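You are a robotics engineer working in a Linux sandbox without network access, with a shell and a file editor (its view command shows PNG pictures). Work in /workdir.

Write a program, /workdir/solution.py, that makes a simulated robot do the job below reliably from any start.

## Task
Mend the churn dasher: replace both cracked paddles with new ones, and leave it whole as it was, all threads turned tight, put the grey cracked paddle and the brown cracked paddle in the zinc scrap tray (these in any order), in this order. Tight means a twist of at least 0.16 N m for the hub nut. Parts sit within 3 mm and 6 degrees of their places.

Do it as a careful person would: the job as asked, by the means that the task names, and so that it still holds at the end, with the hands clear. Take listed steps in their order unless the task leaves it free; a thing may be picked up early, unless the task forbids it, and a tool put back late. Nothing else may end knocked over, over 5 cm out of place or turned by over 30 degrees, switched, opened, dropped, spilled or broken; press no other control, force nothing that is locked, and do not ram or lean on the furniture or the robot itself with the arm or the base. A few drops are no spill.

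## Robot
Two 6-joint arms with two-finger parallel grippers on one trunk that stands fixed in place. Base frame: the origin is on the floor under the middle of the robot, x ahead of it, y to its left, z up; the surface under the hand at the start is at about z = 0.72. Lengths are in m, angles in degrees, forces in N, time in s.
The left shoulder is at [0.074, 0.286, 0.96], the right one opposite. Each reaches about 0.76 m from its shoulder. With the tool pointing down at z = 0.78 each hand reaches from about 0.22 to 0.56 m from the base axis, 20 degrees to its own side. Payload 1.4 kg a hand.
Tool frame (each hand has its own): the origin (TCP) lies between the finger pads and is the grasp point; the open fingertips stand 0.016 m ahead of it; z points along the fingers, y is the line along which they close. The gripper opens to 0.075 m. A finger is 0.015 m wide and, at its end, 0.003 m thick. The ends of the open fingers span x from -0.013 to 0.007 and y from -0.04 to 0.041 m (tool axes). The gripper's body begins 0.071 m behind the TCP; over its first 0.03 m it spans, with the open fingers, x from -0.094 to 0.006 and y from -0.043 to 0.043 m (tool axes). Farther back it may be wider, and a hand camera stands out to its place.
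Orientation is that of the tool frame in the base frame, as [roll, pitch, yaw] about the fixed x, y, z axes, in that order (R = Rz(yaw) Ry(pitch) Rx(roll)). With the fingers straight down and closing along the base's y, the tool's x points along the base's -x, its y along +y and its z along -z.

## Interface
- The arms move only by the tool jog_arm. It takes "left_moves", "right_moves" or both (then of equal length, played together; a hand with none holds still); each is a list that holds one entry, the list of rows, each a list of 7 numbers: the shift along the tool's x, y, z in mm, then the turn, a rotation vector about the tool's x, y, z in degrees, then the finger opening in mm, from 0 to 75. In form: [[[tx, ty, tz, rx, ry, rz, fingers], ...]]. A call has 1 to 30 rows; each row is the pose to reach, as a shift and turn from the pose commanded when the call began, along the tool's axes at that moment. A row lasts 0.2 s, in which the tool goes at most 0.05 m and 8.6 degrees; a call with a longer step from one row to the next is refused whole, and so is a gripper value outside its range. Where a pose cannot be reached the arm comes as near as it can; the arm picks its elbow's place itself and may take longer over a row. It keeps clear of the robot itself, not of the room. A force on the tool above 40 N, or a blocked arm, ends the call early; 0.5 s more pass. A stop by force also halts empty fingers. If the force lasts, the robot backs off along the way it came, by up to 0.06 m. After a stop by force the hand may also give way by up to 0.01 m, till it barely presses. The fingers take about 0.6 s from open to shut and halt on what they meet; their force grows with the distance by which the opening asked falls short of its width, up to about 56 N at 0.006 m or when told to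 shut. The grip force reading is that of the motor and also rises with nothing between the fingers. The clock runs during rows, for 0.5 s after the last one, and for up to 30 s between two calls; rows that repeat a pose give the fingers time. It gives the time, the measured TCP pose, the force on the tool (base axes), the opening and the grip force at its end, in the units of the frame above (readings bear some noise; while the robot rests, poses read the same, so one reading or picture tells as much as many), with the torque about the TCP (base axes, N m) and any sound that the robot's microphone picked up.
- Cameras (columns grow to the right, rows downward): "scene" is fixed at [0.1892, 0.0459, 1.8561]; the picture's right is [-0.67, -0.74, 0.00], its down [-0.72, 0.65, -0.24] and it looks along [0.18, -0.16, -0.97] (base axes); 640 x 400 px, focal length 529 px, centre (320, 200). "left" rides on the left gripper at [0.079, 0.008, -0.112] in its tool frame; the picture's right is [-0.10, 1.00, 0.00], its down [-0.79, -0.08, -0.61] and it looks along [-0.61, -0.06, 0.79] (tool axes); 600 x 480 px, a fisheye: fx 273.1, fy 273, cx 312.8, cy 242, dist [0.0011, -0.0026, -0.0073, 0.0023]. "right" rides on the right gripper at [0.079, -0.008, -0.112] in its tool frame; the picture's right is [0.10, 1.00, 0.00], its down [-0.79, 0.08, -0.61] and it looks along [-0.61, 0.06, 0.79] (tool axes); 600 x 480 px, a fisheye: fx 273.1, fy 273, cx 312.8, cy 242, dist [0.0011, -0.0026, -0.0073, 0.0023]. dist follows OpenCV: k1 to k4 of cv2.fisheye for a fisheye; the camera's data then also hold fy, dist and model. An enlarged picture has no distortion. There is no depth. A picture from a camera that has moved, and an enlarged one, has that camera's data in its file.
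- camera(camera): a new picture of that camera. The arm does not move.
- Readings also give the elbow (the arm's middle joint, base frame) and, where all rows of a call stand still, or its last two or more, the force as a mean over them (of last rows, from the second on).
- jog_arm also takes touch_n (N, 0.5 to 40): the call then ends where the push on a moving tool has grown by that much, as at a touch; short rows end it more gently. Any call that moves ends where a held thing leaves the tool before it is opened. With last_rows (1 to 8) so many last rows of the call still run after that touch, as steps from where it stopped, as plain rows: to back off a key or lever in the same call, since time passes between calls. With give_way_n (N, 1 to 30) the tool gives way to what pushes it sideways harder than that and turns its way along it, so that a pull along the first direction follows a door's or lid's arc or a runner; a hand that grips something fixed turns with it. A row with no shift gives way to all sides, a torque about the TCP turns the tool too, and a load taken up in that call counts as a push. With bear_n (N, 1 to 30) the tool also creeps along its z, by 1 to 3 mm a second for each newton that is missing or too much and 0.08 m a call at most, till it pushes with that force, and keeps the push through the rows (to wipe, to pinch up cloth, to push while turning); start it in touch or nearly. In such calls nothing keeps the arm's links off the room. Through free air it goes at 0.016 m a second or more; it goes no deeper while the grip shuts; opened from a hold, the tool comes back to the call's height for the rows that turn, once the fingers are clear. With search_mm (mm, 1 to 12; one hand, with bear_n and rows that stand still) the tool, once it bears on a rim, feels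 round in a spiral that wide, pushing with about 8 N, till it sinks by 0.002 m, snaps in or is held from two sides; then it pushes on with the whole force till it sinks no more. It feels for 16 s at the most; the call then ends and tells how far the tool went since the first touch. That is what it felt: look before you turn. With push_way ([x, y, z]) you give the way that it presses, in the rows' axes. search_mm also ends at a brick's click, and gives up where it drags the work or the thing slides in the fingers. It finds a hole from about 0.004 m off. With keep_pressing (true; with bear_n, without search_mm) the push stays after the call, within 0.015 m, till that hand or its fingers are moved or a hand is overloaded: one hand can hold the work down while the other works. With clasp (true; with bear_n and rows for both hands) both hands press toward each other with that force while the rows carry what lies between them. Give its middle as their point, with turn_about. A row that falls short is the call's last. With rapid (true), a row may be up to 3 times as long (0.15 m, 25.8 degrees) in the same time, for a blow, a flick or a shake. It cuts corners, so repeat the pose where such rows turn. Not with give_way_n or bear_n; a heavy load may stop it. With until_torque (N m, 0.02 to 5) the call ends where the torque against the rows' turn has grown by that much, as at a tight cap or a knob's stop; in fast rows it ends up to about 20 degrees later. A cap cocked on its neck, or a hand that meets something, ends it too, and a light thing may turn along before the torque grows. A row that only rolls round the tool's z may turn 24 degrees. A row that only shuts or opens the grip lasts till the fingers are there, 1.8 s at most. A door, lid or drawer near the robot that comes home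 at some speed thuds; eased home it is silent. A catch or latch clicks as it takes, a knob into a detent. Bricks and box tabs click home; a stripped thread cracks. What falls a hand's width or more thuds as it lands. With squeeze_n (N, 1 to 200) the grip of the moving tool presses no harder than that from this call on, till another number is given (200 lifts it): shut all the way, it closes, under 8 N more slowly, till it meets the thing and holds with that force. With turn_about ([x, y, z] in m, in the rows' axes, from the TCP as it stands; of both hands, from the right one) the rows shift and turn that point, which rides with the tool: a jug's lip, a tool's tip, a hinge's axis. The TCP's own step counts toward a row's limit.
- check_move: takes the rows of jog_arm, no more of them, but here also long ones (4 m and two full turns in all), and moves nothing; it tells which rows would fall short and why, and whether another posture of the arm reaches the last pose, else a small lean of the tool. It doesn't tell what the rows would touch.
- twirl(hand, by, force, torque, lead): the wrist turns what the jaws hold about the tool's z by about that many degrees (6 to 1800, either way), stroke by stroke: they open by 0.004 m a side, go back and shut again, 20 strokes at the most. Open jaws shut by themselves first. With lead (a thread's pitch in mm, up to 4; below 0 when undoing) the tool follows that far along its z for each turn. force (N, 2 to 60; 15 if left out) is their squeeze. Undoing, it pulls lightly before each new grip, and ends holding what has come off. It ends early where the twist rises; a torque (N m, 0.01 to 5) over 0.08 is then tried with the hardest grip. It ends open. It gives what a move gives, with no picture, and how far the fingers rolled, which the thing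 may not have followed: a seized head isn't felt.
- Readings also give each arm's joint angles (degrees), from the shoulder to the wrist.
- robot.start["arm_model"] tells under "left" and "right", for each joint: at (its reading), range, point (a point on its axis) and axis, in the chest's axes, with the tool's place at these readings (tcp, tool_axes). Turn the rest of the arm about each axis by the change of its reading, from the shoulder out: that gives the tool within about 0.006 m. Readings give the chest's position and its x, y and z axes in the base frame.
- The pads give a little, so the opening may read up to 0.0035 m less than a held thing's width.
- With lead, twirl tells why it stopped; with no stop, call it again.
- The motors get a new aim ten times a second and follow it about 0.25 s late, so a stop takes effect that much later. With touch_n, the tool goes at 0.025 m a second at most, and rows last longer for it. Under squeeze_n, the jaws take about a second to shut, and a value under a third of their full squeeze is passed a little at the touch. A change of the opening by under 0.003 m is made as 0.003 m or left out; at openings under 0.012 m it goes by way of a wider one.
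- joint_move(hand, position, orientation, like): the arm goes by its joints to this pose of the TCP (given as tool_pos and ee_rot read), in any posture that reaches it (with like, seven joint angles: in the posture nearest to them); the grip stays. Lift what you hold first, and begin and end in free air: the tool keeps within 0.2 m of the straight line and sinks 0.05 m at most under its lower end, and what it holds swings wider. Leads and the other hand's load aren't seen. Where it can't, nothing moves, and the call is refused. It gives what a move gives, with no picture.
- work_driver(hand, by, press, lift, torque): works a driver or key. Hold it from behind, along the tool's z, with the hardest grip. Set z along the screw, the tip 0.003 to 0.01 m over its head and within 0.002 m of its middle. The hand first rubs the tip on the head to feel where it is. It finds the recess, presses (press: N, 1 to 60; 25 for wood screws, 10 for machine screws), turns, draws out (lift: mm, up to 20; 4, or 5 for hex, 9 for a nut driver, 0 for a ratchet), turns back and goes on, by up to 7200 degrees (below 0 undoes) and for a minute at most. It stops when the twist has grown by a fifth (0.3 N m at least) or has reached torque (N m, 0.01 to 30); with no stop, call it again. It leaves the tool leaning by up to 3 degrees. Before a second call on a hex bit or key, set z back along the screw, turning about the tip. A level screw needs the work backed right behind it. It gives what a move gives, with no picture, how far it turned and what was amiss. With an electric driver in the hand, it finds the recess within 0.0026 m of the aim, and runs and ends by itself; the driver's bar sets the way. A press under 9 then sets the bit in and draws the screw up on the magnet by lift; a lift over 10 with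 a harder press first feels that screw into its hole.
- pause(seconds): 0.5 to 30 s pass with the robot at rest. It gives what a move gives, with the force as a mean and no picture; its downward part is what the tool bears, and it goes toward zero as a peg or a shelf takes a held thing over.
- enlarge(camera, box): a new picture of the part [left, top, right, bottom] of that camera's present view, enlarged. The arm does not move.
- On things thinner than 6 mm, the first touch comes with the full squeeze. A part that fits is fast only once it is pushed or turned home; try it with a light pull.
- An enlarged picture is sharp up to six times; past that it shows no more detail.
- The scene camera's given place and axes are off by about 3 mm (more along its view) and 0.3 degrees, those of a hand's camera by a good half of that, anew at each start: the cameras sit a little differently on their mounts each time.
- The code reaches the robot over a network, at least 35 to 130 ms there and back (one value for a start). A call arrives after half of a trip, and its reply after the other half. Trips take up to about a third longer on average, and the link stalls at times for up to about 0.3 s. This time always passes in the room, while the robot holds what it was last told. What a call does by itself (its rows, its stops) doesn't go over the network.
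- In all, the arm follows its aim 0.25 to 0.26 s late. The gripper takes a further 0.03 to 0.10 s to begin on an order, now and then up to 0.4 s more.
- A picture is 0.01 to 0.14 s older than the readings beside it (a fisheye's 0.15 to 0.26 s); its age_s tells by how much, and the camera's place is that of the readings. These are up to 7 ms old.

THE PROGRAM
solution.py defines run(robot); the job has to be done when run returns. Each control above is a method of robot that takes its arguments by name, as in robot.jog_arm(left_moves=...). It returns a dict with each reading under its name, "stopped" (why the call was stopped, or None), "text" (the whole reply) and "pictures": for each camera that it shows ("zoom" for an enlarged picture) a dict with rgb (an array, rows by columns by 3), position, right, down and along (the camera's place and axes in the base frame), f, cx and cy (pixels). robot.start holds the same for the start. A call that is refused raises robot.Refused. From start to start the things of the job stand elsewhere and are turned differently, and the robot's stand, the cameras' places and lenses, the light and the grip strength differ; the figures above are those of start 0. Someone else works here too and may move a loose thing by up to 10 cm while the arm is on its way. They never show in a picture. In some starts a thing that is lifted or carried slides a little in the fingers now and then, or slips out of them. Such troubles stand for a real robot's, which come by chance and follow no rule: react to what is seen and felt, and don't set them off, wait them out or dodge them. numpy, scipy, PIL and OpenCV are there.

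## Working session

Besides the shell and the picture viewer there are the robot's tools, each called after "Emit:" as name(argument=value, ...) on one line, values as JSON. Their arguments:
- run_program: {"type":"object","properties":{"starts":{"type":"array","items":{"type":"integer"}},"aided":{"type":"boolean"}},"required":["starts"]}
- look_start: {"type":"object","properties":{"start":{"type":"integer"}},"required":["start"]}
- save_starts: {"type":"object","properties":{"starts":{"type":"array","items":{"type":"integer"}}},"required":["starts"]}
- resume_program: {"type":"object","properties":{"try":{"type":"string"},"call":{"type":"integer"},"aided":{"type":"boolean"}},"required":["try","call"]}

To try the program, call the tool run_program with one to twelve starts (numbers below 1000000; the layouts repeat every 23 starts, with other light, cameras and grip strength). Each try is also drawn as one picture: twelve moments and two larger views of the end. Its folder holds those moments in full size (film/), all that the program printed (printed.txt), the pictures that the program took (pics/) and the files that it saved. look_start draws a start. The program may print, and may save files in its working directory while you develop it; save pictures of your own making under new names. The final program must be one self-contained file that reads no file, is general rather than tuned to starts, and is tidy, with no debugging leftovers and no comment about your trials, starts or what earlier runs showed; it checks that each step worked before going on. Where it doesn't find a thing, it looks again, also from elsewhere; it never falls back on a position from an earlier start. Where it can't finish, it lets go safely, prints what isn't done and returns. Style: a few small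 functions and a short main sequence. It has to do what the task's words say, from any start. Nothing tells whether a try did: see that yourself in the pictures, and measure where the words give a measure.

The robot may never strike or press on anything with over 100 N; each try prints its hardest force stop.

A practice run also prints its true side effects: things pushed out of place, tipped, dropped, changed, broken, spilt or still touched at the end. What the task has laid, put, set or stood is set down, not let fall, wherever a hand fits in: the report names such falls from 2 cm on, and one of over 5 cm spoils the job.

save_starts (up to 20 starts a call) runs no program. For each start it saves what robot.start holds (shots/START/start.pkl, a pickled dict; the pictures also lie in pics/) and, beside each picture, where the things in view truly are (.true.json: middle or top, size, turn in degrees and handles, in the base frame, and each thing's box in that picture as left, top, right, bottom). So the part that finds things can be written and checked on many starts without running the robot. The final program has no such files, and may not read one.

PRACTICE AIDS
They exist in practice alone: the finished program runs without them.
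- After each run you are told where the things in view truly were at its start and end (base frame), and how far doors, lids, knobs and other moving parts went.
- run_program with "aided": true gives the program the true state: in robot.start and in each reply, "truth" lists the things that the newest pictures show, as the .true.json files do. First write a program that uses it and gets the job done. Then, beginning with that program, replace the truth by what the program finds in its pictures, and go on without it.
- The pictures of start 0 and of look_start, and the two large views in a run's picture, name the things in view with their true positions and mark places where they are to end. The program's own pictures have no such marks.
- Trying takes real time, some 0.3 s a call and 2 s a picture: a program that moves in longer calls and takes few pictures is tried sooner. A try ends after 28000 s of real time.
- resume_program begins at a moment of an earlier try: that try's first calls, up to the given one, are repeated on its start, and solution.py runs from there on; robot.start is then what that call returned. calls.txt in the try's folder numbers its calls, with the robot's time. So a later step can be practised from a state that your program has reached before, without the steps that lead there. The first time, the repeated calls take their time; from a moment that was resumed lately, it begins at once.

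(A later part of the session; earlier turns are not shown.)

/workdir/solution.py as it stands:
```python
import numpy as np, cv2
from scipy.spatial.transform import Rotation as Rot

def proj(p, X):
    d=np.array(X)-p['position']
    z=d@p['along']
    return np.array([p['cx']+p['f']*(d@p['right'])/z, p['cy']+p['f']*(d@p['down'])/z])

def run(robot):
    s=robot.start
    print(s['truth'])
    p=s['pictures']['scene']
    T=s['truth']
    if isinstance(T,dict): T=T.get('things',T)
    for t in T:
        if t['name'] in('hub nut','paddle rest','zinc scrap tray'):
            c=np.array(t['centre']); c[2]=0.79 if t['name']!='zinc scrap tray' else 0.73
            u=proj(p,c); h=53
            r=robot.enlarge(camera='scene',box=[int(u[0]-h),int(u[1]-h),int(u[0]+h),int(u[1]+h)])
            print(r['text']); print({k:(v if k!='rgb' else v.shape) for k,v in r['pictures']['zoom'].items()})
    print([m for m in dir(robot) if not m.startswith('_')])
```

View /workdir/v/a.png

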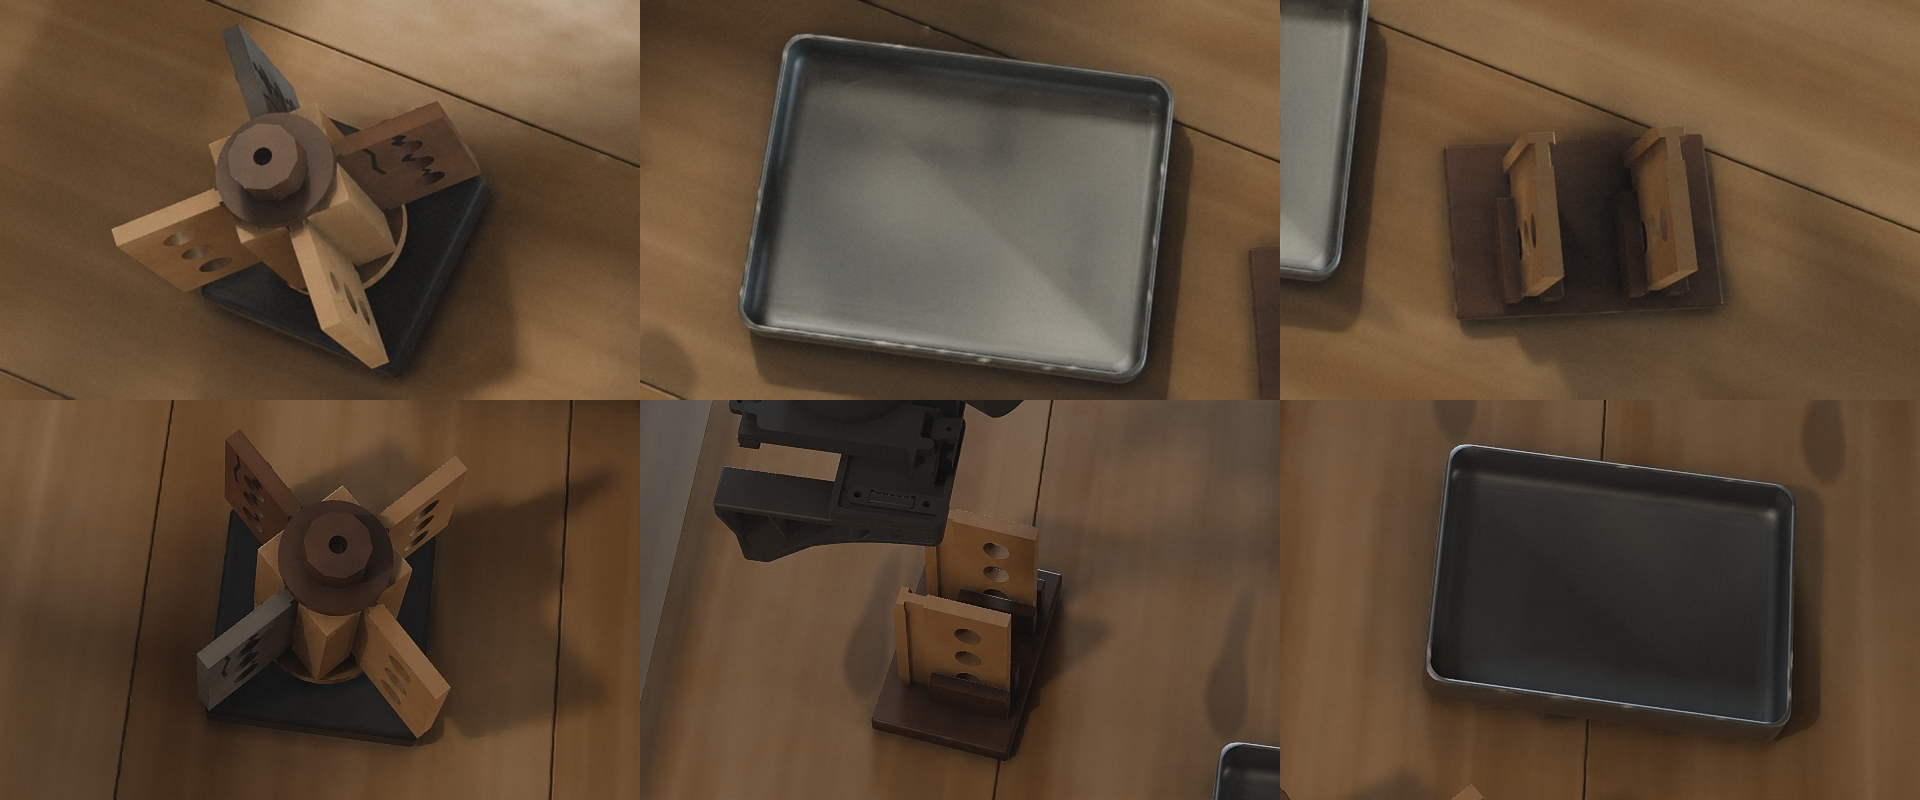

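View /workdir/runs/003_start18/film.png

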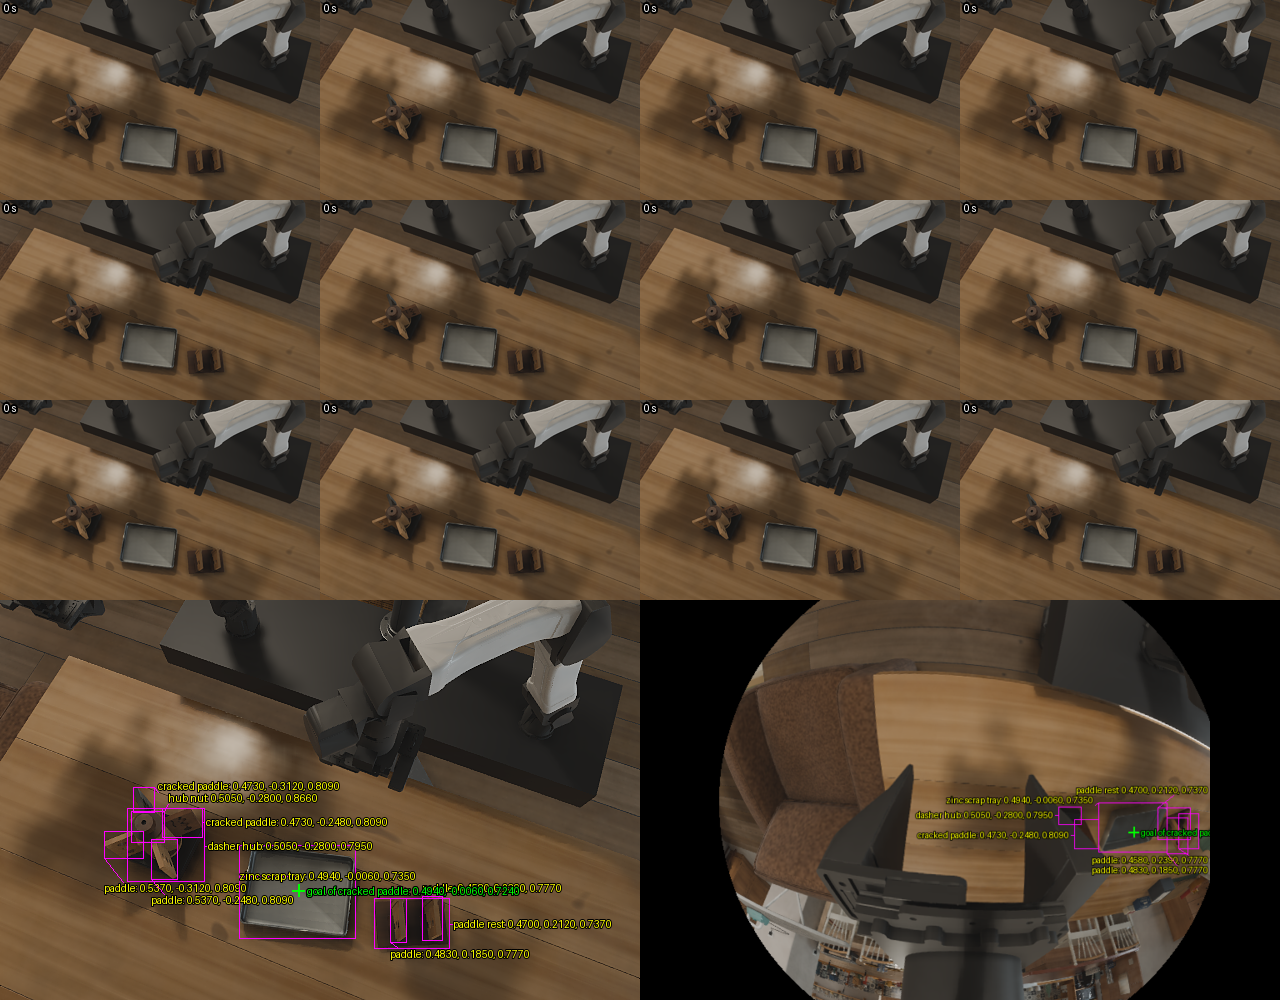

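```bash
cd /workdir; mkdir -p dev; cat > dev/kin.py <<'EOF'
import numpy as np, pickle
from scipy.spatial.transform import Rotation as Rot
from scipy.optimize import least_squares
def load(i=0): return pickle.load(open(f'/workdir/shots/{i}/start.pkl','rb'))
class Arm:
    def __init__(s,st,hand):
        m=st['arm_model'][hand]; idx=[0,1,3,4,5,6]
        s.at=np.array(m['at'])[idx]; s.rng=np.array(m['range'])[idx]
        s.pt=np.array(m['point'])[idx]+st['chest position']; s.ax=np.array(m['axis'])[idx]
        s.T=np.eye(4); s.T[:3,3]=np.array(m['tcp'])+st['chest position']; s.T[:3,:3]=Rot.from_matrix(np.array(m['tool_axes']).T).as_matrix()
    def fk(s,q):
        T=np.eye(4)
        for p,a,d in zip(s.pt,s.ax,np.radians(q-s.at)):
            R=Rot.from_rotvec(a/np.linalg.norm(a)*d).as_matrix(); M=np.eye(4); M[:3,:3]=R; M[:3,3]=p-R@p; T=T@M
        return T@s.T
    def ik(s,G,q0=None):
        def f(q):
            T=s.fk(q); return np.r_[(T[:3,3]-G[:3,3])*1000, np.degrees(Rot.from_matrix(T[:3,:3]@G[:3,:3].T).as_rotvec())*3]
        r=least_squares(f,s.at if q0 is None else q0,bounds=(s.rng[:,0],s.rng[:,1]))
        return r.x,np.linalg.norm(r.fun)
def down(p,yaw,tilt=0):
    # yaw: direction of tool x in base, tilt: about tool y
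    x=np.array([np.cos(np.radians(yaw)),np.sin(np.radians(yaw)),0]); z=np.array([0,0,-1.]); y=np.cross(z,x)
    T=np.eye(4); T[:3,:3]=np.c_[x,y,z]@Rot.from_euler('y',tilt,degrees=True).as_matrix(); T[:3,3]=p; return T
EOF
cd dev; python3 -c "
from kin import *
np.set_printoptions(precision=0,suppress=True,linewidth=150)
st=load(0); R=Arm(st,'right'); L=Arm(st,'left')
for hub in [(0.455,-0.33),(0.555,-0.33),(0.505,-0.13),(0.455,-0.18),(0.555,-0.28)]:
  for yaw in (135,-135,180):
    for z in (0.84,0.95,1.0):
      r=0.055 if yaw!=180 else 0
      p=np.array([hub[0]+r*np.cos(np.radians(yaw)),hub[1]+r*np.sin(np.radians(yaw)),z])
      print(hub,yaw,z,*['%s %.0f'%R.ik(down(p,yaw,t)) for t in (0,-20,-45)])
"
python3 -c "
import json
for i in range(23):
    t=json.load(open(f'/workdir/shots/{i}/pics/000_scene.true.json'))['things']
    for c in ('left','right'): t+=json.load(open(f'/workdir/shots/{i}/pics/000_{c}.true.json'))['things']
    d={x['name']:x for x in t}
    print(i,d['hub nut']['centre'][:2],'tray',d['scrap tray']['top'][:2],d['scrap tray']['yaw'],'rest',d['paddle rest']['centre'][:2],d['paddle rest']['yaw']+90, sorted(d))
" | cut -c1-200
```

```text
(0.455, -0.33) 135 0.84 [-3. 32. 97. 52. 90. 42.] 0 [  3.  20. 114.  33. 105.  47.] 0 [ 13.  12. 132.   8. 127.  49.] 0
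(0.455, -0.33) 135 0.95 [-3. 26. 79. 75. 90. 42.] 0 [  3.  13.  97.  57. 105.  47.] 0 [ 13.   1. 117.  35. 127.  49.] 0
(0.455, -0.33) 135 1.0 [-3. 27. 66. 87. 90. 42.] 0 [  3.  13.  85.  68. 105.  47.] 0 [ 13.  -1. 107.  46. 127.  49.] 0
(0.455, -0.33) -135 0.84 [ -6.  32.  96.  52.  90. -51.] 0 [-13.  22. 110.  37.  73. -56.] 0 [-24.  17. 124.  19.  49. -61.] 0
(0.455, -0.33) -135 0.95 [ -6.  26.  79.  75.  90. -51.] 0 [-13.  15.  93.  61.  73. -56.] 0 [-24.   7. 109.  44.  49. -61.] 0
(0.455, -0.33) -135 1.0 [ -6.  27.  66.  87.  90. -51.] 0 [-13.  15.  82.  72.  73. -56.] 0 [-24.   5.  99.  55.  49. -61.] 0
(0.455, -0.33) 180 0.84 [-4. 43. 78. 59. 90. -4.] 0 [ -5.  25. 106.  28.  88.  -4.] 0 [ -6.  13. 136. -13.  86.  -4.] 0
(0.455, -0.33) 180 0.95 [-4. 40. 57. 83. 90. -4.] 0 [-5. 19. 90. 52. 88. -4.] 0 [ -6.  -1. 121.  15.  86.  -4.] 0
(0.455, -0.33) 180 1.0 [-4. 37. 52. 88. 90. -4.] 12 [-5. 19. 78. 63. 88. -4.] 0 [ -6.  -3. 112.  26.  86.  -4.] 0
(0.555, -0.33) 135 0.84 [-3. 55. 55. 70. 90. 42.] 0 [  3.  40.  82.  44. 105.  46.] 0 [ 10.  30. 106.  14. 125.  45.] 0
(0.555, -0.33) 135 0.95 [-3. 52. 37. 88. 90. 43.] 11 [  3.  36.  63.  67. 105.  46.] 0 [ 10.  21.  92.  37. 125.  45.] 0
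(0.555, -0.33) 135 1.0 [-3. 45. 39. 88. 89. 43.] 28 [  3.  40.  45.  81. 105.  46.] 0 [ 10.  20.  82.  48. 125.  45.] 0
(0.555, -0.33) -135 0.84 [ -4.  56.  55.  70.  90. -49.] 0 [-10.  42.  79.  48.  74. -53.] 0 [-18.  34. 100.  23.  51. -54.] 0
(0.555, -0.33) -135 0.95 [ -4.  52.  37.  88.  90. -50.] 11 [-10.  39.  58.  71.  74. -53.] 0 [-18.  26.  85.  45.  51. -54.] 0
(0.555, -0.33) -135 1.0 [ -4.  45.  39.  88.  91. -50.] 28 [-10.  44.  38.  86.  74. -53.] 0 [-18.  26.  74.  56.  51. -54.] 0
(0.555, -0.33) 180 0.84 [-3. 76. 14. 87. 90. -3.] 11 [-4. 46. 72. 42. 89. -3.] 0 [ -4.  30. 109.  -4.  87.  -3.] 0
(0.555, -0.33) 180 0.95 [-3. 60. 23. 88. 90. -3.] 34 [-4. 45. 49. 66. 89. -3.] 0 [-4. 20. 96. 18. 87. -3.] 0
(0.555, -0.33) 180 1.0 [-3. 53. 25. 88. 90. -3.] 50 [-4. 56. 15. 88. 89. -3.] 1 [-4. 19. 87. 29. 87. -3.] 0
(0.505, -0.13) 135 0.84 [22. 51. 64. 66. 90. 67.] 0 [ 29.  43.  76.  55. 109.  73.] 0 [ 38.  42.  84.  47. 135.  80.] 0
(0.505, -0.13) 135 0.95 [22. 49. 42. 88. 90. 67.] 4 [ 29.  42.  53.  79. 109.  73.] 0 [ 38.  37.  67.  69. 135.  80.] 0
(0.505, -0.13) 135 1.0 [22. 43. 43. 88. 89. 68.] 22 [ 29.  42.  42.  88. 109.  73.] 7 [ 38.  38.  53.  82. 135.  80.] 0
(0.505, -0.13) -135 0.84 [ 20.  49.  67.  64.  90. -25.] 0 [ 17.  32.  96.  35.  81. -27.] 0 [ 11.  20. 124.  -4.  67. -25.] 0
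(0.505, -0.13) -135 0.95 [ 20.  48.  43.  88.  90. -25.] 2 [ 17.  27.  78.  57.  81. -27.] 0 [ 11.   9. 110.  21.  67. -25.] 0
(0.505, -0.13) -135 1.0 [ 20.  41.  45.  88.  90. -25.] 21 [ 17.  28.  65.  69.  81. -27.] 0 [ 11.   7. 100.  33.  67. -25.] 0
(0.505, -0.13) 180 0.84 [19. 69. 28. 82. 90. 19.] 0 [22. 42. 79. 40. 97. 20.] 0 [ 25.  28. 112.  -2. 108.  19.] 0
(0.505, -0.13) 180 0.95 [19. 56. 29. 88. 90. 19.] 24 [22. 39. 58. 64. 97. 20.] 0 [ 25.  18.  99.  21. 108.  19.] 0
(0.505, -0.13) 180 1.0 [19. 50. 31. 88. 90. 20.] 40 [22. 44. 39. 79. 97. 20.] 0 [ 25.  17.  89.  32. 108.  19.] 0
(0.455, -0.18) 135 0.84 [18. 36. 90. 54. 90. 63.] 0 [ 26.  29. 100.  45. 109.  70.] 0 [ 37.  28. 108.  37. 134.  78.] 0
(0.455, -0.18) 135 0.95 [18. 31. 72. 77. 90. 63.] 0 [ 26.  23.  82.  68. 109.  70.] 0 [ 37.  19.  93.  60. 134.  78.] 0
(0.455, -0.18) 135 1.0 [18. 32. 60. 88. 90. 63.] 2 [ 26.  24.  70.  80. 109.  70.] 0 [ 37.  19.  82.  71. 134.  78.] 0
(0.455, -0.18) -135 0.84 [ 16.  35.  92.  54.  90. -29.] 0 [ 11.  20. 113.  30.  79. -32.] 0 [  4.  10. 137.  -4.  62. -32.] 0
(0.455, -0.18) -135 0.95 [ 16.  30.  74.  76.  90. -29.] 0 [ 11.  13.  96.  54.  79. -32.] 0 [  4.  -3. 122.  24.  62. -32.] 0
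(0.455, -0.18) -135 1.0 [ 16.  31.  61.  88.  90. -29.] 1 [ 11.  13.  85.  65.  79. -32.] 0 [  4.  -4. 112.  36.  62. -32.] 0
(0.455, -0.18) 180 0.84 [15. 46. 72. 62. 90. 15.] 0 [ 18.  29. 101.  31.  96.  17.] 0 [ 21.  16. 130.  -9. 105.  15.] 0
(0.455, -0.18) 180 0.95 [15. 45. 49. 86. 90. 15.] 0 [18. 23. 84. 54. 96. 17.] 0 [ 21.   4. 116.  17. 105.  15.] 0
(0.455, -0.18) 180 1.0 [15. 39. 48. 88. 90. 15.] 17 [18. 23. 72. 66. 96. 17.] 0 [ 21.   2. 107.  28. 105.  15.] 0
(0.555, -0.28) 135 0.84 [ 3. 56. 55. 70. 90. 48.] 0 [  9.  41.  80.  47. 106.  52.] 0 [ 17.  33. 101.  21. 129.  53.] 0
(0.555, -0.28) 135 0.95 [ 3. 52. 37. 88. 90. 48.] 11 [  9.  39.  59.  70. 106.  52.] 0 [ 17.  25.  86.  43. 129.  53.] 0
(0.555, -0.28) 135 1.0 [ 3. 45. 39. 88. 89. 49.] 28 [  9.  43.  40.  85. 106.  52.] 0 [ 17.  25.  76.  55. 129.  53.] 0
(0.555, -0.28) -135 0.84 [  1.  55.  55.  69.  90. -44.] 0 [ -4.  40.  82.  44.  75. -47.] 0 [-11.  30. 105.  15.  54. -47.] 0
(0.555, -0.28) -135 0.95 [  2.  52.  38.  88.  90. -44.] 10 [ -4.  37.  62.  68.  75. -47.] 0 [-11.  22.  91.  38.  54. -47.] 0
(0.555, -0.28) -135 1.0 [  2.  45.  39.  88.  91. -44.] 28 [ -4.  40.  45.  82.  75. -47.] 0 [-11.  21.  81.  49.  54. -47.] 0
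(0.555, -0.28) 180 0.84 [ 2. 76. 14. 87. 90.  2.] 10 [ 2. 46. 72. 42. 91.  2.] 0 [  3.  30. 110.  -5.  92.   2.] 0
(0.555, -0.28) 180 0.95 [ 2. 60. 23. 88. 90.  2.] 34 [ 2. 45. 49. 66. 91.  2.] 0 [ 3. 20. 97. 18. 92.  2.] 0
(0.555, -0.28) 180 1.0 [ 2. 53. 25. 88. 90.  2.] 50 [ 2. 56. 16. 88. 91.  2.] 1 [ 3. 19. 87. 29. 92.  2.] 0
0 [0.505, -0.23] tray [0.575, -0.013] 56.0 rest [0.376, 0.265] -17.0 ['cracked paddle', 'dasher hub', 'hub nut', 'paddle', 'paddle rest', 'scrap tray', 'zinc scrap tray']
1 [0.455, -0.33] tray [0.583, -0.128] 86.0 rest [0.49, 0.188] -31.0 ['cracked paddle', 'dasher hub', 'hub nut', 'paddle', 'paddle rest', 'scrap tray', 'zinc scrap tray']
2 [0.505, -0.33] tray [0.486, -0.121] -113.0 rest [0.493, 0.14] 13.0 ['cracked paddle', 'dasher hub', 'hub nut', 'paddle', 'paddle rest', 'scrap tray', 'zinc scrap tray']
3 [0.455, -0.23] tray [0.315, -0.016] -143.0 rest [0.527, 0.208] -23.0 ['cracked paddle', 'dasher hub', 'hub nut', 'paddle', 'paddle rest', 'scrap tray']
4 [0.455, -0.28] tray [0.464, -0.053] -135.0 rest [0.514, 0.235] 3.0 ['cracked paddle', 'dasher hub', 'hub nut', 'paddle', 'paddle rest', 'scrap tray']
5 [0.505, -0.23] tray [0.521, -0.026] -14.0 rest [0.525, 0.234] 14.0 ['cracked paddle', 'hub nut', 'paddle', 'paddle rest', 'scrap tray']
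6 [0.505, -0.28] tray [0.45, -0.067] -108.0 rest [0.578, 0.201] 8.0 ['cracked paddle', 'hub nut', 'paddle', 'paddle rest', 'scrap tray']
7 [0.505, -0.23] tray [0.572, 0.014] -42.0 rest [0.384, 0.264] 18.0 ['cracked paddle', 'hub nut', 'paddle', 'paddle rest', 'scrap tray', 'zinc scrap tray']
8 [0.505, -0.23] tray [0.587, -0.055] 179.0 rest [0.373, 0.222] -35.0 ['cracked paddle', 'dasher hub', 'hub nut', 'paddle', 'paddle rest', 'scrap tray', 'zinc scrap tray']
9 [0.455, -0.18] tray [0.372, 0.04] 122.0 rest [0.445, 0.336] -25.0 ['cracked paddle', 'dasher hub', 'hub nut', 'paddle', 'paddle rest', 'scrap tray']
10 [0.455, -0.18] tray [0.408, 0.064] 79.0 rest [0.375, 0.289] -2.0 ['cracked paddle', 'dasher hub', 'hub nut', 'paddle', 'paddle rest', 'scrap tray', 'zinc scrap tray']
11 [0.555, -0.28] tray [0.463, -0.068] 152.0 rest [0.536, 0.237] 31.0 ['cracked paddle', 'hub nut', 'paddle', 'paddle rest', 'scrap tray']
12 [0.455, -0.18] tray [0.408, 0.068] -19.0 rest [0.423, 0.332] 2.0 ['cracked paddle', 'dasher hub', 'hub nut', 'paddle', 'paddle rest', 'scrap tray', 'zinc scrap tray']
13 [0.505, -0.13] tray [0.636, 0.095] 179.0 rest [0.382, 0.226] -8.0 ['cracked paddle', 'dasher hub', 'hub nut', 'paddle', 'paddle rest', 'scrap tray', 'zinc scrap tray']Traceback (most recent call last):
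  File "<string>", line 7, in <module>
    print(i,d['hub nut']['centre'][:2],'tray',d['scrap tray']['top'][:2],d['scrap tray']['yaw'],'rest',d['paddle rest']['centre'][:2],d['paddle rest']['yaw']+90, sorted(d))
                                                                                                       ~^^^^^^^^^^^^^^^
KeyError: 'paddle rest'
```

```bash
cd /workdir; cat > dev/lib0.py <<'EOF'
import numpy as np, cv2, pickle, time
from scipy.spatial.transform import Rotation as Rot
np.set_printoptions(precision=4,suppress=True,linewidth=160)

def pose(p,R):
    T=np.eye(4); T[:3,:3]=R; T[:3,3]=p; return T
def down(p,yaw,tilt=0):
    x=np.array([np.cos(np.radians(yaw)),np.sin(np.radians(yaw)),0]); z=np.array([0,0,-1.]); y=np.cross(z,x)
    return pose(p,np.c_[x,y,z]@Rot.from_euler('y',tilt,degrees=True).as_matrix())
def proj(p,X):
    d=np.atleast_2d(np.array(X,float))-p['position']
    x,y,z=d@p['right'],d@p['down'],d@p['along']
    if p.get('model')=='fisheye':
        r=np.hypot(x,y)+1e-12; th=np.arctan2(r,z); k=p['dist']
        s=th*(1+k[0]*th**2+k[1]*th**4+k[2]*th**6+k[3]*th**8)/r
    else: s=1/z
    return np.c_[p['cx']+p['f']*x*s,p['cy']+p.get('fy',p['f'])*y*s]
class Bot:
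    def __init__(s,robot):
        s.r=robot; s.last=robot.start; s.grip={'left':75,'right':75}; s.log=[]
        s.cams=dict(robot.start['pictures'])
    def T(s,h):
        return pose(s.last[h+'_tool_pos'],Rot.from_euler('xyz',s.last[h+'_ee_rot'],degrees=True).as_matrix())
    def call(s,name,**k):
        r=getattr(s.r,name)(**k)
        if 'left_tool_pos' in r: s.last=r
        return r
    def show(s,h,tag=''):
        r=s.last
        print(tag,'t',r['time_s'],r[h+'_tool_pos'],r[h+'_ee_rot'],'F',r[h+'_force'],'M',r[h+'_ft_torque'],'op',r[h+'_opening'],r[h+'_grip_force'],'q',r[h+'_joint angles'],'stop',r['stopped'])
    def rows(s,h,G,step=0.03,ang=6,hold=1,A=None):
        D=np.linalg.inv(s.T(h) if A is None else A)@G
        t=D[:3,3]; w=np.degrees(Rot.from_matrix(D[:3,:3]).as_rotvec())
        n=int(max(1,np.ceil(np.linalg.norm(t)/step),np.ceil(np.linalg.norm(w)/ang)))
        return [[*(t*1000*min(1,i/n)),*(w*min(1,i/n)),s.grip[h]] for i in range(1,n+1+hold)]
    def jog(s,h,rows,**k):
        return s.call('jog_arm',**{h+'_moves':[[[float(v) for v in r] for r in rows]]},**k)
    def go(s,h,G,fix=1,step=0.03,ang=6,verbose=False,**k):
        while True:
            R=s.rows(h,G,step,ang)
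            r=s.jog(h,R[:30],**k)
            if len(R)<=30 or r['stopped']: break
        if verbose or r['stopped']: print('  go err',s.err(h,G),r['stopped'])
        for i in range(fix):
            if r['stopped']: break
            r=s.jog(h,s.rows(h,G,step,ang),**k)
            if verbose: print('  fix err',s.err(h,G),r['stopped'])
        return r
    def err(s,h,G):
        T=s.T(h); return np.round(np.r_[(T[:3,3]-G[:3,3])*1000,np.degrees(Rot.from_matrix(T[:3,:3]@G[:3,:3].T).as_rotvec())],1)
    def fingers(s,h,w,**k):
        s.grip[h]=w
        return s.jog(h,[[0,0,0,0,0,0,w]]*2,**k)
    def pic(s,cam):
        r=s.r.camera(camera=cam); s.cams[cam]=r['pictures'][cam]; s.truth=r.get('truth'); return s.cams[cam]
    def zoom(s,cam,X,half,fresh=True):
        p=s.pic(cam) if cam!='scene' and fresh else s.cams[cam]
        u=proj(p,X)[0]; H,W=p['rgb'].shape[:2]
        hw=half*W/H
        box=[int(max(0,u[0]-hw)),int(max(0,u[1]-half)),int(min(W,u[0]+hw)),int(min(H,u[1]+half))]
        r=s.r.enlarge(camera=cam,box=box); s.truth=r.get('truth')
        return r['pictures']['zoom']
def things(truth,name):
    return [t for t in truth if t['name']==name]
EOF
cat > dev/e1.py <<'EOF'
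def run(robot):
    b=Bot(robot); tr=robot.start['truth']
    nut=np.array(things(tr,'hub nut')[0]['centre']); rest=np.array(things(tr,'paddle rest')[0]['centre'])
    ryaw=things(tr,'paddle rest')[0]['yaw']+90
    t0=time.time()
    r=b.go('left',down([rest[0]-0.02,rest[1],0.92],180+ryaw,-20),verbose=True,fix=3)
    print(r['text']); print(list(r), list(r['pictures'])); print('real',time.time()-t0)
    b.zoom('left',rest+[0,0,0.04],90)
    b.go('left',down([rest[0]-0.02,rest[1]+0.02,0.88],180+ryaw-50,-20),verbose=True,fix=1)
    b.zoom('left',rest+[0,0,0.04],110)
    b.go('left',down([rest[0]-0.05,rest[1],0.95],180,-20),verbose=True,fix=0)
    r=b.go('right',down([nut[0]-0.03,nut[1],0.97],180,-20),verbose=True,fix=3)
    b.zoom('right',nut-[0,0,0.04],100)
    r=b.go('right',down([nut[0],nut[1],0.905],180,0),verbose=True,fix=3)
    b.show('right')
    b.zoom('right',nut,80)
    b.zoom('scene',nut,34)
    r=b.go('right',down([nut[0],nut[1],0.881],180,0),verbose=True,fix=2)
    b.zoom('right',nut,80)
    b.show('right')
    print('real',time.time()-t0)
EOF
cat dev/lib0.py dev/e1.py > solution.py
```

```text
(no output)
```

Emit:
run_program(starts=[3], aided=true)

```text
start 3: the program ran to its end; ended at 27 s after 29 calls; force stops 0; side effects: none; picture: runs/004_start3/film.png
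truly, at the start (base frame, m): paddle middle [0.539, 0.236, 0.777], turned -23.0 degrees; paddle middle [0.487, -0.262, 0.809], turned -45.0 degrees; paddle middle [0.487, -0.198, 0.809], turned 45.0 degrees; paddle middle [0.516, 0.18, 0.777], turned -23.0 degrees; hub nut middle [0.455, -0.23, 0.866], turned -90.0 degrees; cracked paddle middle [0.423, -0.262, 0.809], turned -135.0 degrees; cracked paddle middle [0.423, -0.198, 0.809], turned 135.0 degrees; scrap tray top [0.315, -0.016, 0.724], turned -143.0 degrees; paddle rest middle [0.527, 0.208, 0.737], turned -113.0 degrees; dasher hub middle [0.455, -0.23, 0.795], turned -90.0 degrees
truly, at the end (base frame, m): paddle middle [0.539, 0.236, 0.777], turned -23.0 degrees; paddle middle [0.487, -0.262, 0.809], turned -45.0 degrees; paddle middle [0.487, -0.198, 0.809], turned 45.0 degrees; paddle middle [0.516, 0.18, 0.777], turned -23.0 degrees; hub nut middle [0.455, -0.23, 0.866], turned -90.0 degrees; cracked paddle middle [0.423, -0.262, 0.809], turned -135.0 degrees; cracked paddle middle [0.423, -0.198, 0.809], turned 135.0 degrees; scrap tray top [0.315, -0.016, 0.724], turned -143.0 degrees; dasher hub middle [0.455, -0.23, 0.795], turned -90.0 degrees; paddle rest middle [0.527, 0.208, 0.737], turned -113.0 degrees; zinc scrap tray middle [0.315, -0.016, 0.735], turned -143.0 degrees
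  go err [-4.2  3.7  1.5  0.7  0.4  0.3] None
  fix err [ 0.7  0.  -0.2  0.   0.1 -0. ] None
  fix err [ 0.7 -0.1 -0.1  0.   0.1 -0.1] None
  fix err [ 3.2 -0.7  0.7 -0.1 -0.6  0. ] None
time_s: 5.8
left_tool_pos: [0.5102, 0.2073, 0.9207]
left_ee_rot: [179.9, 20.6, 157.0]
left_force: [1.8, 0.1, 1.0]
left_ft_torque: [0.03, 0.06, -0.02]
left_opening: 0.075
left_grip_force: 0.1
left_joint angles: [11.3, 33.5, 0.0, 74.6, 51.7, 86.0, -11.0]
left_elbow: [0.222, 0.2682, 1.1799]
right_tool_pos: [0.2195, -0.505, 1.0017]
right_ee_rot: [-179.0, -0.2, 179.8]
right_force: [-0.6, 0.2, -0.2]
right_ft_torque: [-0.03, -0.03, 0.0]
right_opening: 0.075
right_grip_force: 0.0
right_joint angles: [-44.7, 3.2, 0.0, 96.4, 79.8, 90.8, -44.5]
right_elbow: [0.085, -0.3252, 1.2239]
left joints allow a turn about the tool's z of: [110.0, -130.0]
chest position: [-0.0001, 0.0001, 0.9601]
chest axes: [[1.0, 0.0, 0.0], [0.0, 1.0, 0.0], [0.0, 0.0, 1.0]]
['stopped', 'text', 'time_s', 'left_tool_pos', 'left_ee_rot', 'left_force', 'left_ft_torque', 'left_opening', 'left_grip_force', 'left_joint angles', 'left_elbow', 'right_tool_pos', 'right_ee_rot', 'right_force', 'right_ft_torque', 'right_opening', 'right_grip_force', 'right_joint angles', 'right_elbow', "left joints allow a turn about the tool's z of", 'chest position', 'chest axes', 'truth', 'pictures'] []
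real 10.581817626953125
  go err [-0.6 -3.9  0.7 -0.1 -0.4 -0.1] None
  fix err [ 0.1  0.1 -1.  -0.1  0.1  0.1] None
  go err [ -0.3   1.9 -10.3  -0.7   1.6  -0.7] None
  go err [-4.1 -0.3  0.8  0.2  0.5  0.2] None
  fix err [-0.4 -0.9 -0.3  0.   0.1 -0.1] None
  fix err [ 1.  -0.1  0.2 -0.  -0.1 -0.1] None
  fix err [ 1.4  0.1  0.3  0.1 -0.2 -0.1] None
  go err [ 2.1  2.5  1.8 -0.9 -1.1 -0.1] None
  fix err [0.1 0.3 1.1 0.4 0.  0.1] None
  fix err [-0.4 -0.1  0.2  0.3  0.3  0.1] None
  fix err [ 1.2  0.2 -0.4  0.2 -0.1  0.1] None
 t 23.6 [0.4562, -0.2298, 0.9046] [179.8, 0.1, -179.9] F [0.9, 0.2, 0.6] M [-0.01, 0.01, 0.04] op 0.075 0.1 q [9.0, 41.1, 0.0, 65.8, 72.9, 89.9, 8.9] stop None
  go err [ 0.6 -0.1  2.7  0.1 -0.2  0. ] None
  fix err [0.2 0.1 0.  0.1 0.1 0.1] None
  fix err [0.1 0.1 0.  0.1 0.1 0.1] None
 t 26.6 [0.4551, -0.2299, 0.881] [179.9, -0.1, -179.9] F [-0.9, -0.1, 0.3] M [0.02, 0.03, -0.03] op 0.075 0.1 q [9.0, 41.6, 0.0, 70.4, 68.0, 89.9, 8.9] stop None
real 79.03722190856934
```

```bash
cd /workdir; cat > dev/mont.py <<'EOF'
import sys,cv2,numpy as np
# mont.py out cols files...
out=sys.argv[1]; cols=int(sys.argv[2]); fs=sys.argv[3:]
ims=[]
for f in fs:
    im=cv2.imread(f); c=np.zeros((max(480,im.shape[0]),max(640,im.shape[1]),3),np.uint8); c[:im.shape[0],:im.shape[1]]=im
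    cv2.putText(c,'/'.join(f.split('/')[-3:]).replace('/pics',''),(3,14),0,0.5,(0,255,255),1); ims.append(c)
while len(ims)%cols: ims.append(np.zeros_like(ims[0]))
cv2.imwrite(out,np.vstack([np.hstack(ims[i:i+cols]) for i in range(0,len(ims),cols)]))
EOF
ls runs/004_start3/pics; python3 dev/mont.py v/a.png 3 $(ls runs/004_start3/pics/*.png | grep -v 000_); cat runs/004_start3/pics/002_zoom.json
```

```text
000_left.json
000_left.png
000_right.json
000_right.png
000_scene.json
000_scene.png
006_left.json
006_left.png
007_zoom.json
007_zoom.png
010_left.json
010_left.png
011_zoom.json
011_zoom.png
019_right.json
019_right.png
020_zoom.json
020_zoom.png
026_right.json
026_right.png
027_zoom.json
027_zoom.png
028_zoom.json
028_zoom.png
032_right.json
032_right.png
033_zoom.json
033_zoom.png
Traceback (most recent call last):
  File "/workdir/dev/mont.py", line 9, in <module>
    cv2.imwrite(out,np.vstack([np.hstack(ims[i:i+cols]) for i in range(0,len(ims),cols)]))
                               ~~~~~~~~~^^^^^^^^^^^^^^^
    return _nx.concatenate(arrs, 1, dtype=dtype, casting=casting)
           ~~~~~~~~~~~~~~~^^^^^^^^^^^^^^^^^^^^^^^^^^^^^^^^^^^^^^^
ValueError: all the input array dimensions except for the concatenation axis must match exactly, but along dimension 0, the array at index 0 has size 480 and the array at index 1 has size 600
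cat: runs/004_start3/pics/002_zoom.json: No such file or directory
```

View /workdir/v/a.png

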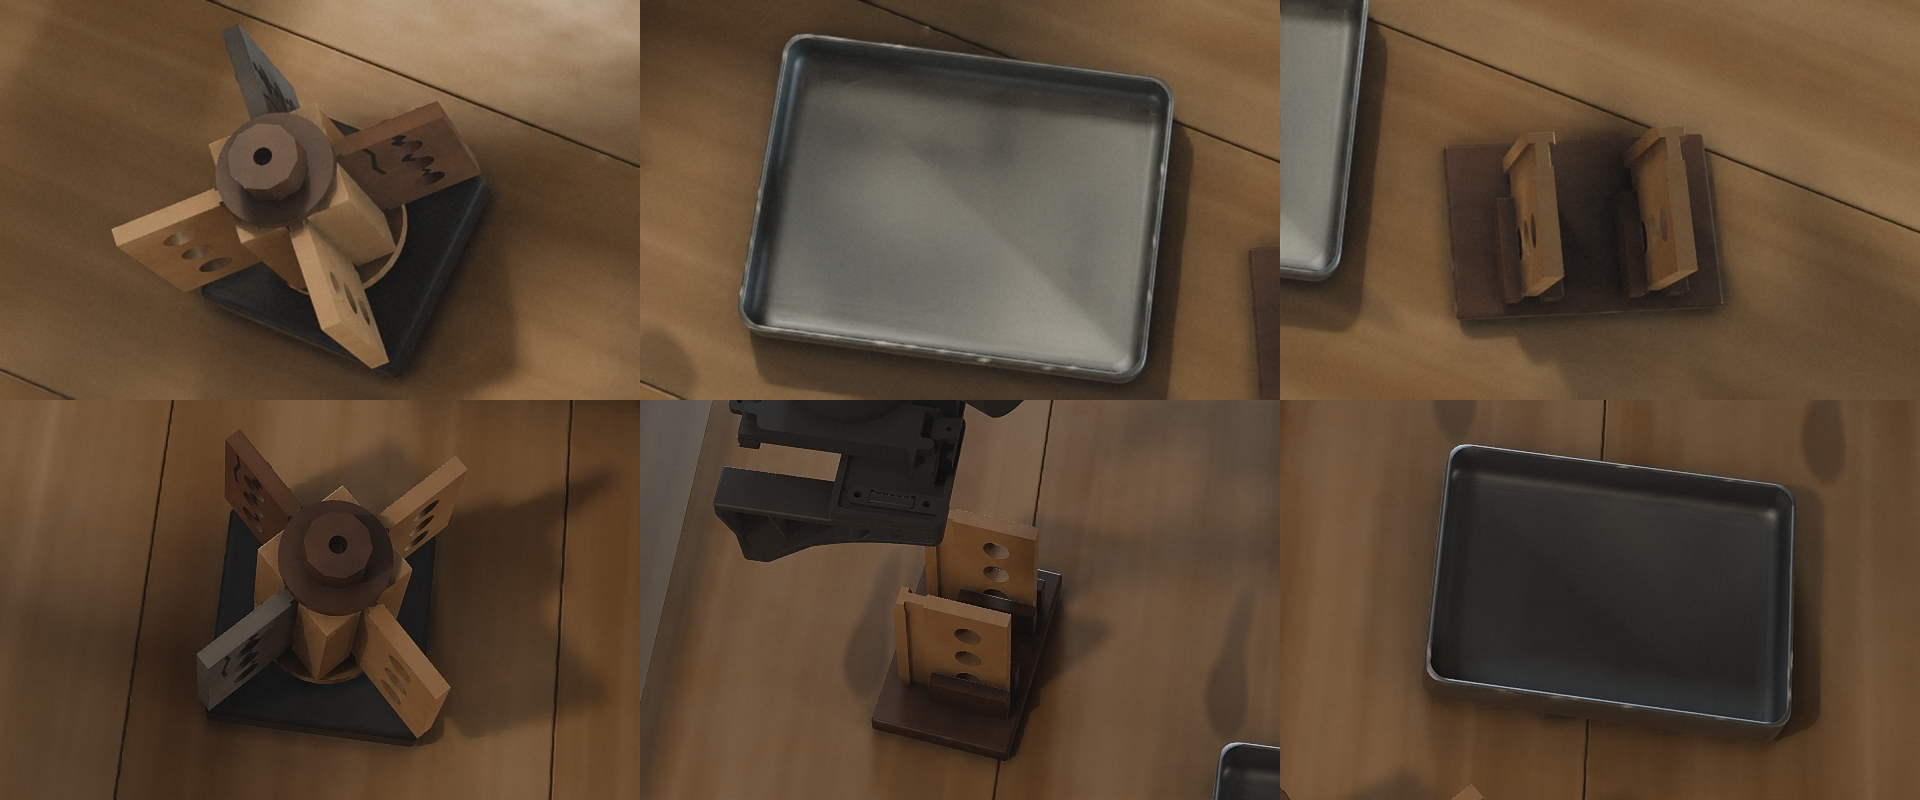

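```bash
cd /workdir; cat > dev/mont.py <<'EOF'
import sys,cv2,numpy as np
out=sys.argv[1]; cols=int(sys.argv[2]); fs=sys.argv[3:]
raw=[cv2.imread(f) for f in fs]; H=max(i.shape[0] for i in raw); W=max(i.shape[1] for i in raw)
ims=[]
for f,im in zip(fs,raw):
    c=np.zeros((H,W,3),np.uint8); c[:im.shape[0],:im.shape[1]]=im
    cv2.putText(c,'/'.join(f.split('/')[-3:]).replace('/pics',''),(3,14),0,0.5,(0,255,255),1); ims.append(c)
while len(ims)%cols: ims.append(np.zeros_like(ims[0]))
M=np.vstack([np.hstack(ims[i:i+cols]) for i in range(0,len(ims),cols)])
if M.shape[1]>1920: M=cv2.resize(M,None,fx=1920/M.shape[1],fy=1920/M.shape[1],interpolation=cv2.INTER_AREA)
cv2.imwrite(out,M)
EOF
P=runs/004_start3/pics; python3 dev/mont.py v/a.png 3 $P/*zoom.png $P/019_right.png $P/026_right.png $P/032_right.png; cat $P/007_zoom.json $P/006_left.json; python3 -c "
import cv2;print(cv2.imread('$P/007_zoom.png').shape)"
```

```text
{"position": [0.4078, 0.2586, 0.9968], "right": [0.4716, 0.8811, 0.0367], "down": [0.449, -0.2756, 0.85], "along": [0.759, -0.3843, -0.5256], "f": 508.7, "cx": 288.0, "cy": 639.5, "age_s": 0.226}{"position": [0.4078, 0.2586, 0.9968], "right": [0.4715, 0.8811, 0.0368], "down": [0.4489, -0.2756, 0.8501], "along": [0.7591, -0.3842, -0.5255], "f": 273.1, "cx": 312.8, "cy": 242.0, "fy": 273.0, "dist": [0.0011, -0.0026, -0.0073, 0.0023], "model": "fisheye", "age_s": 0.233}(600, 600, 3)
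```

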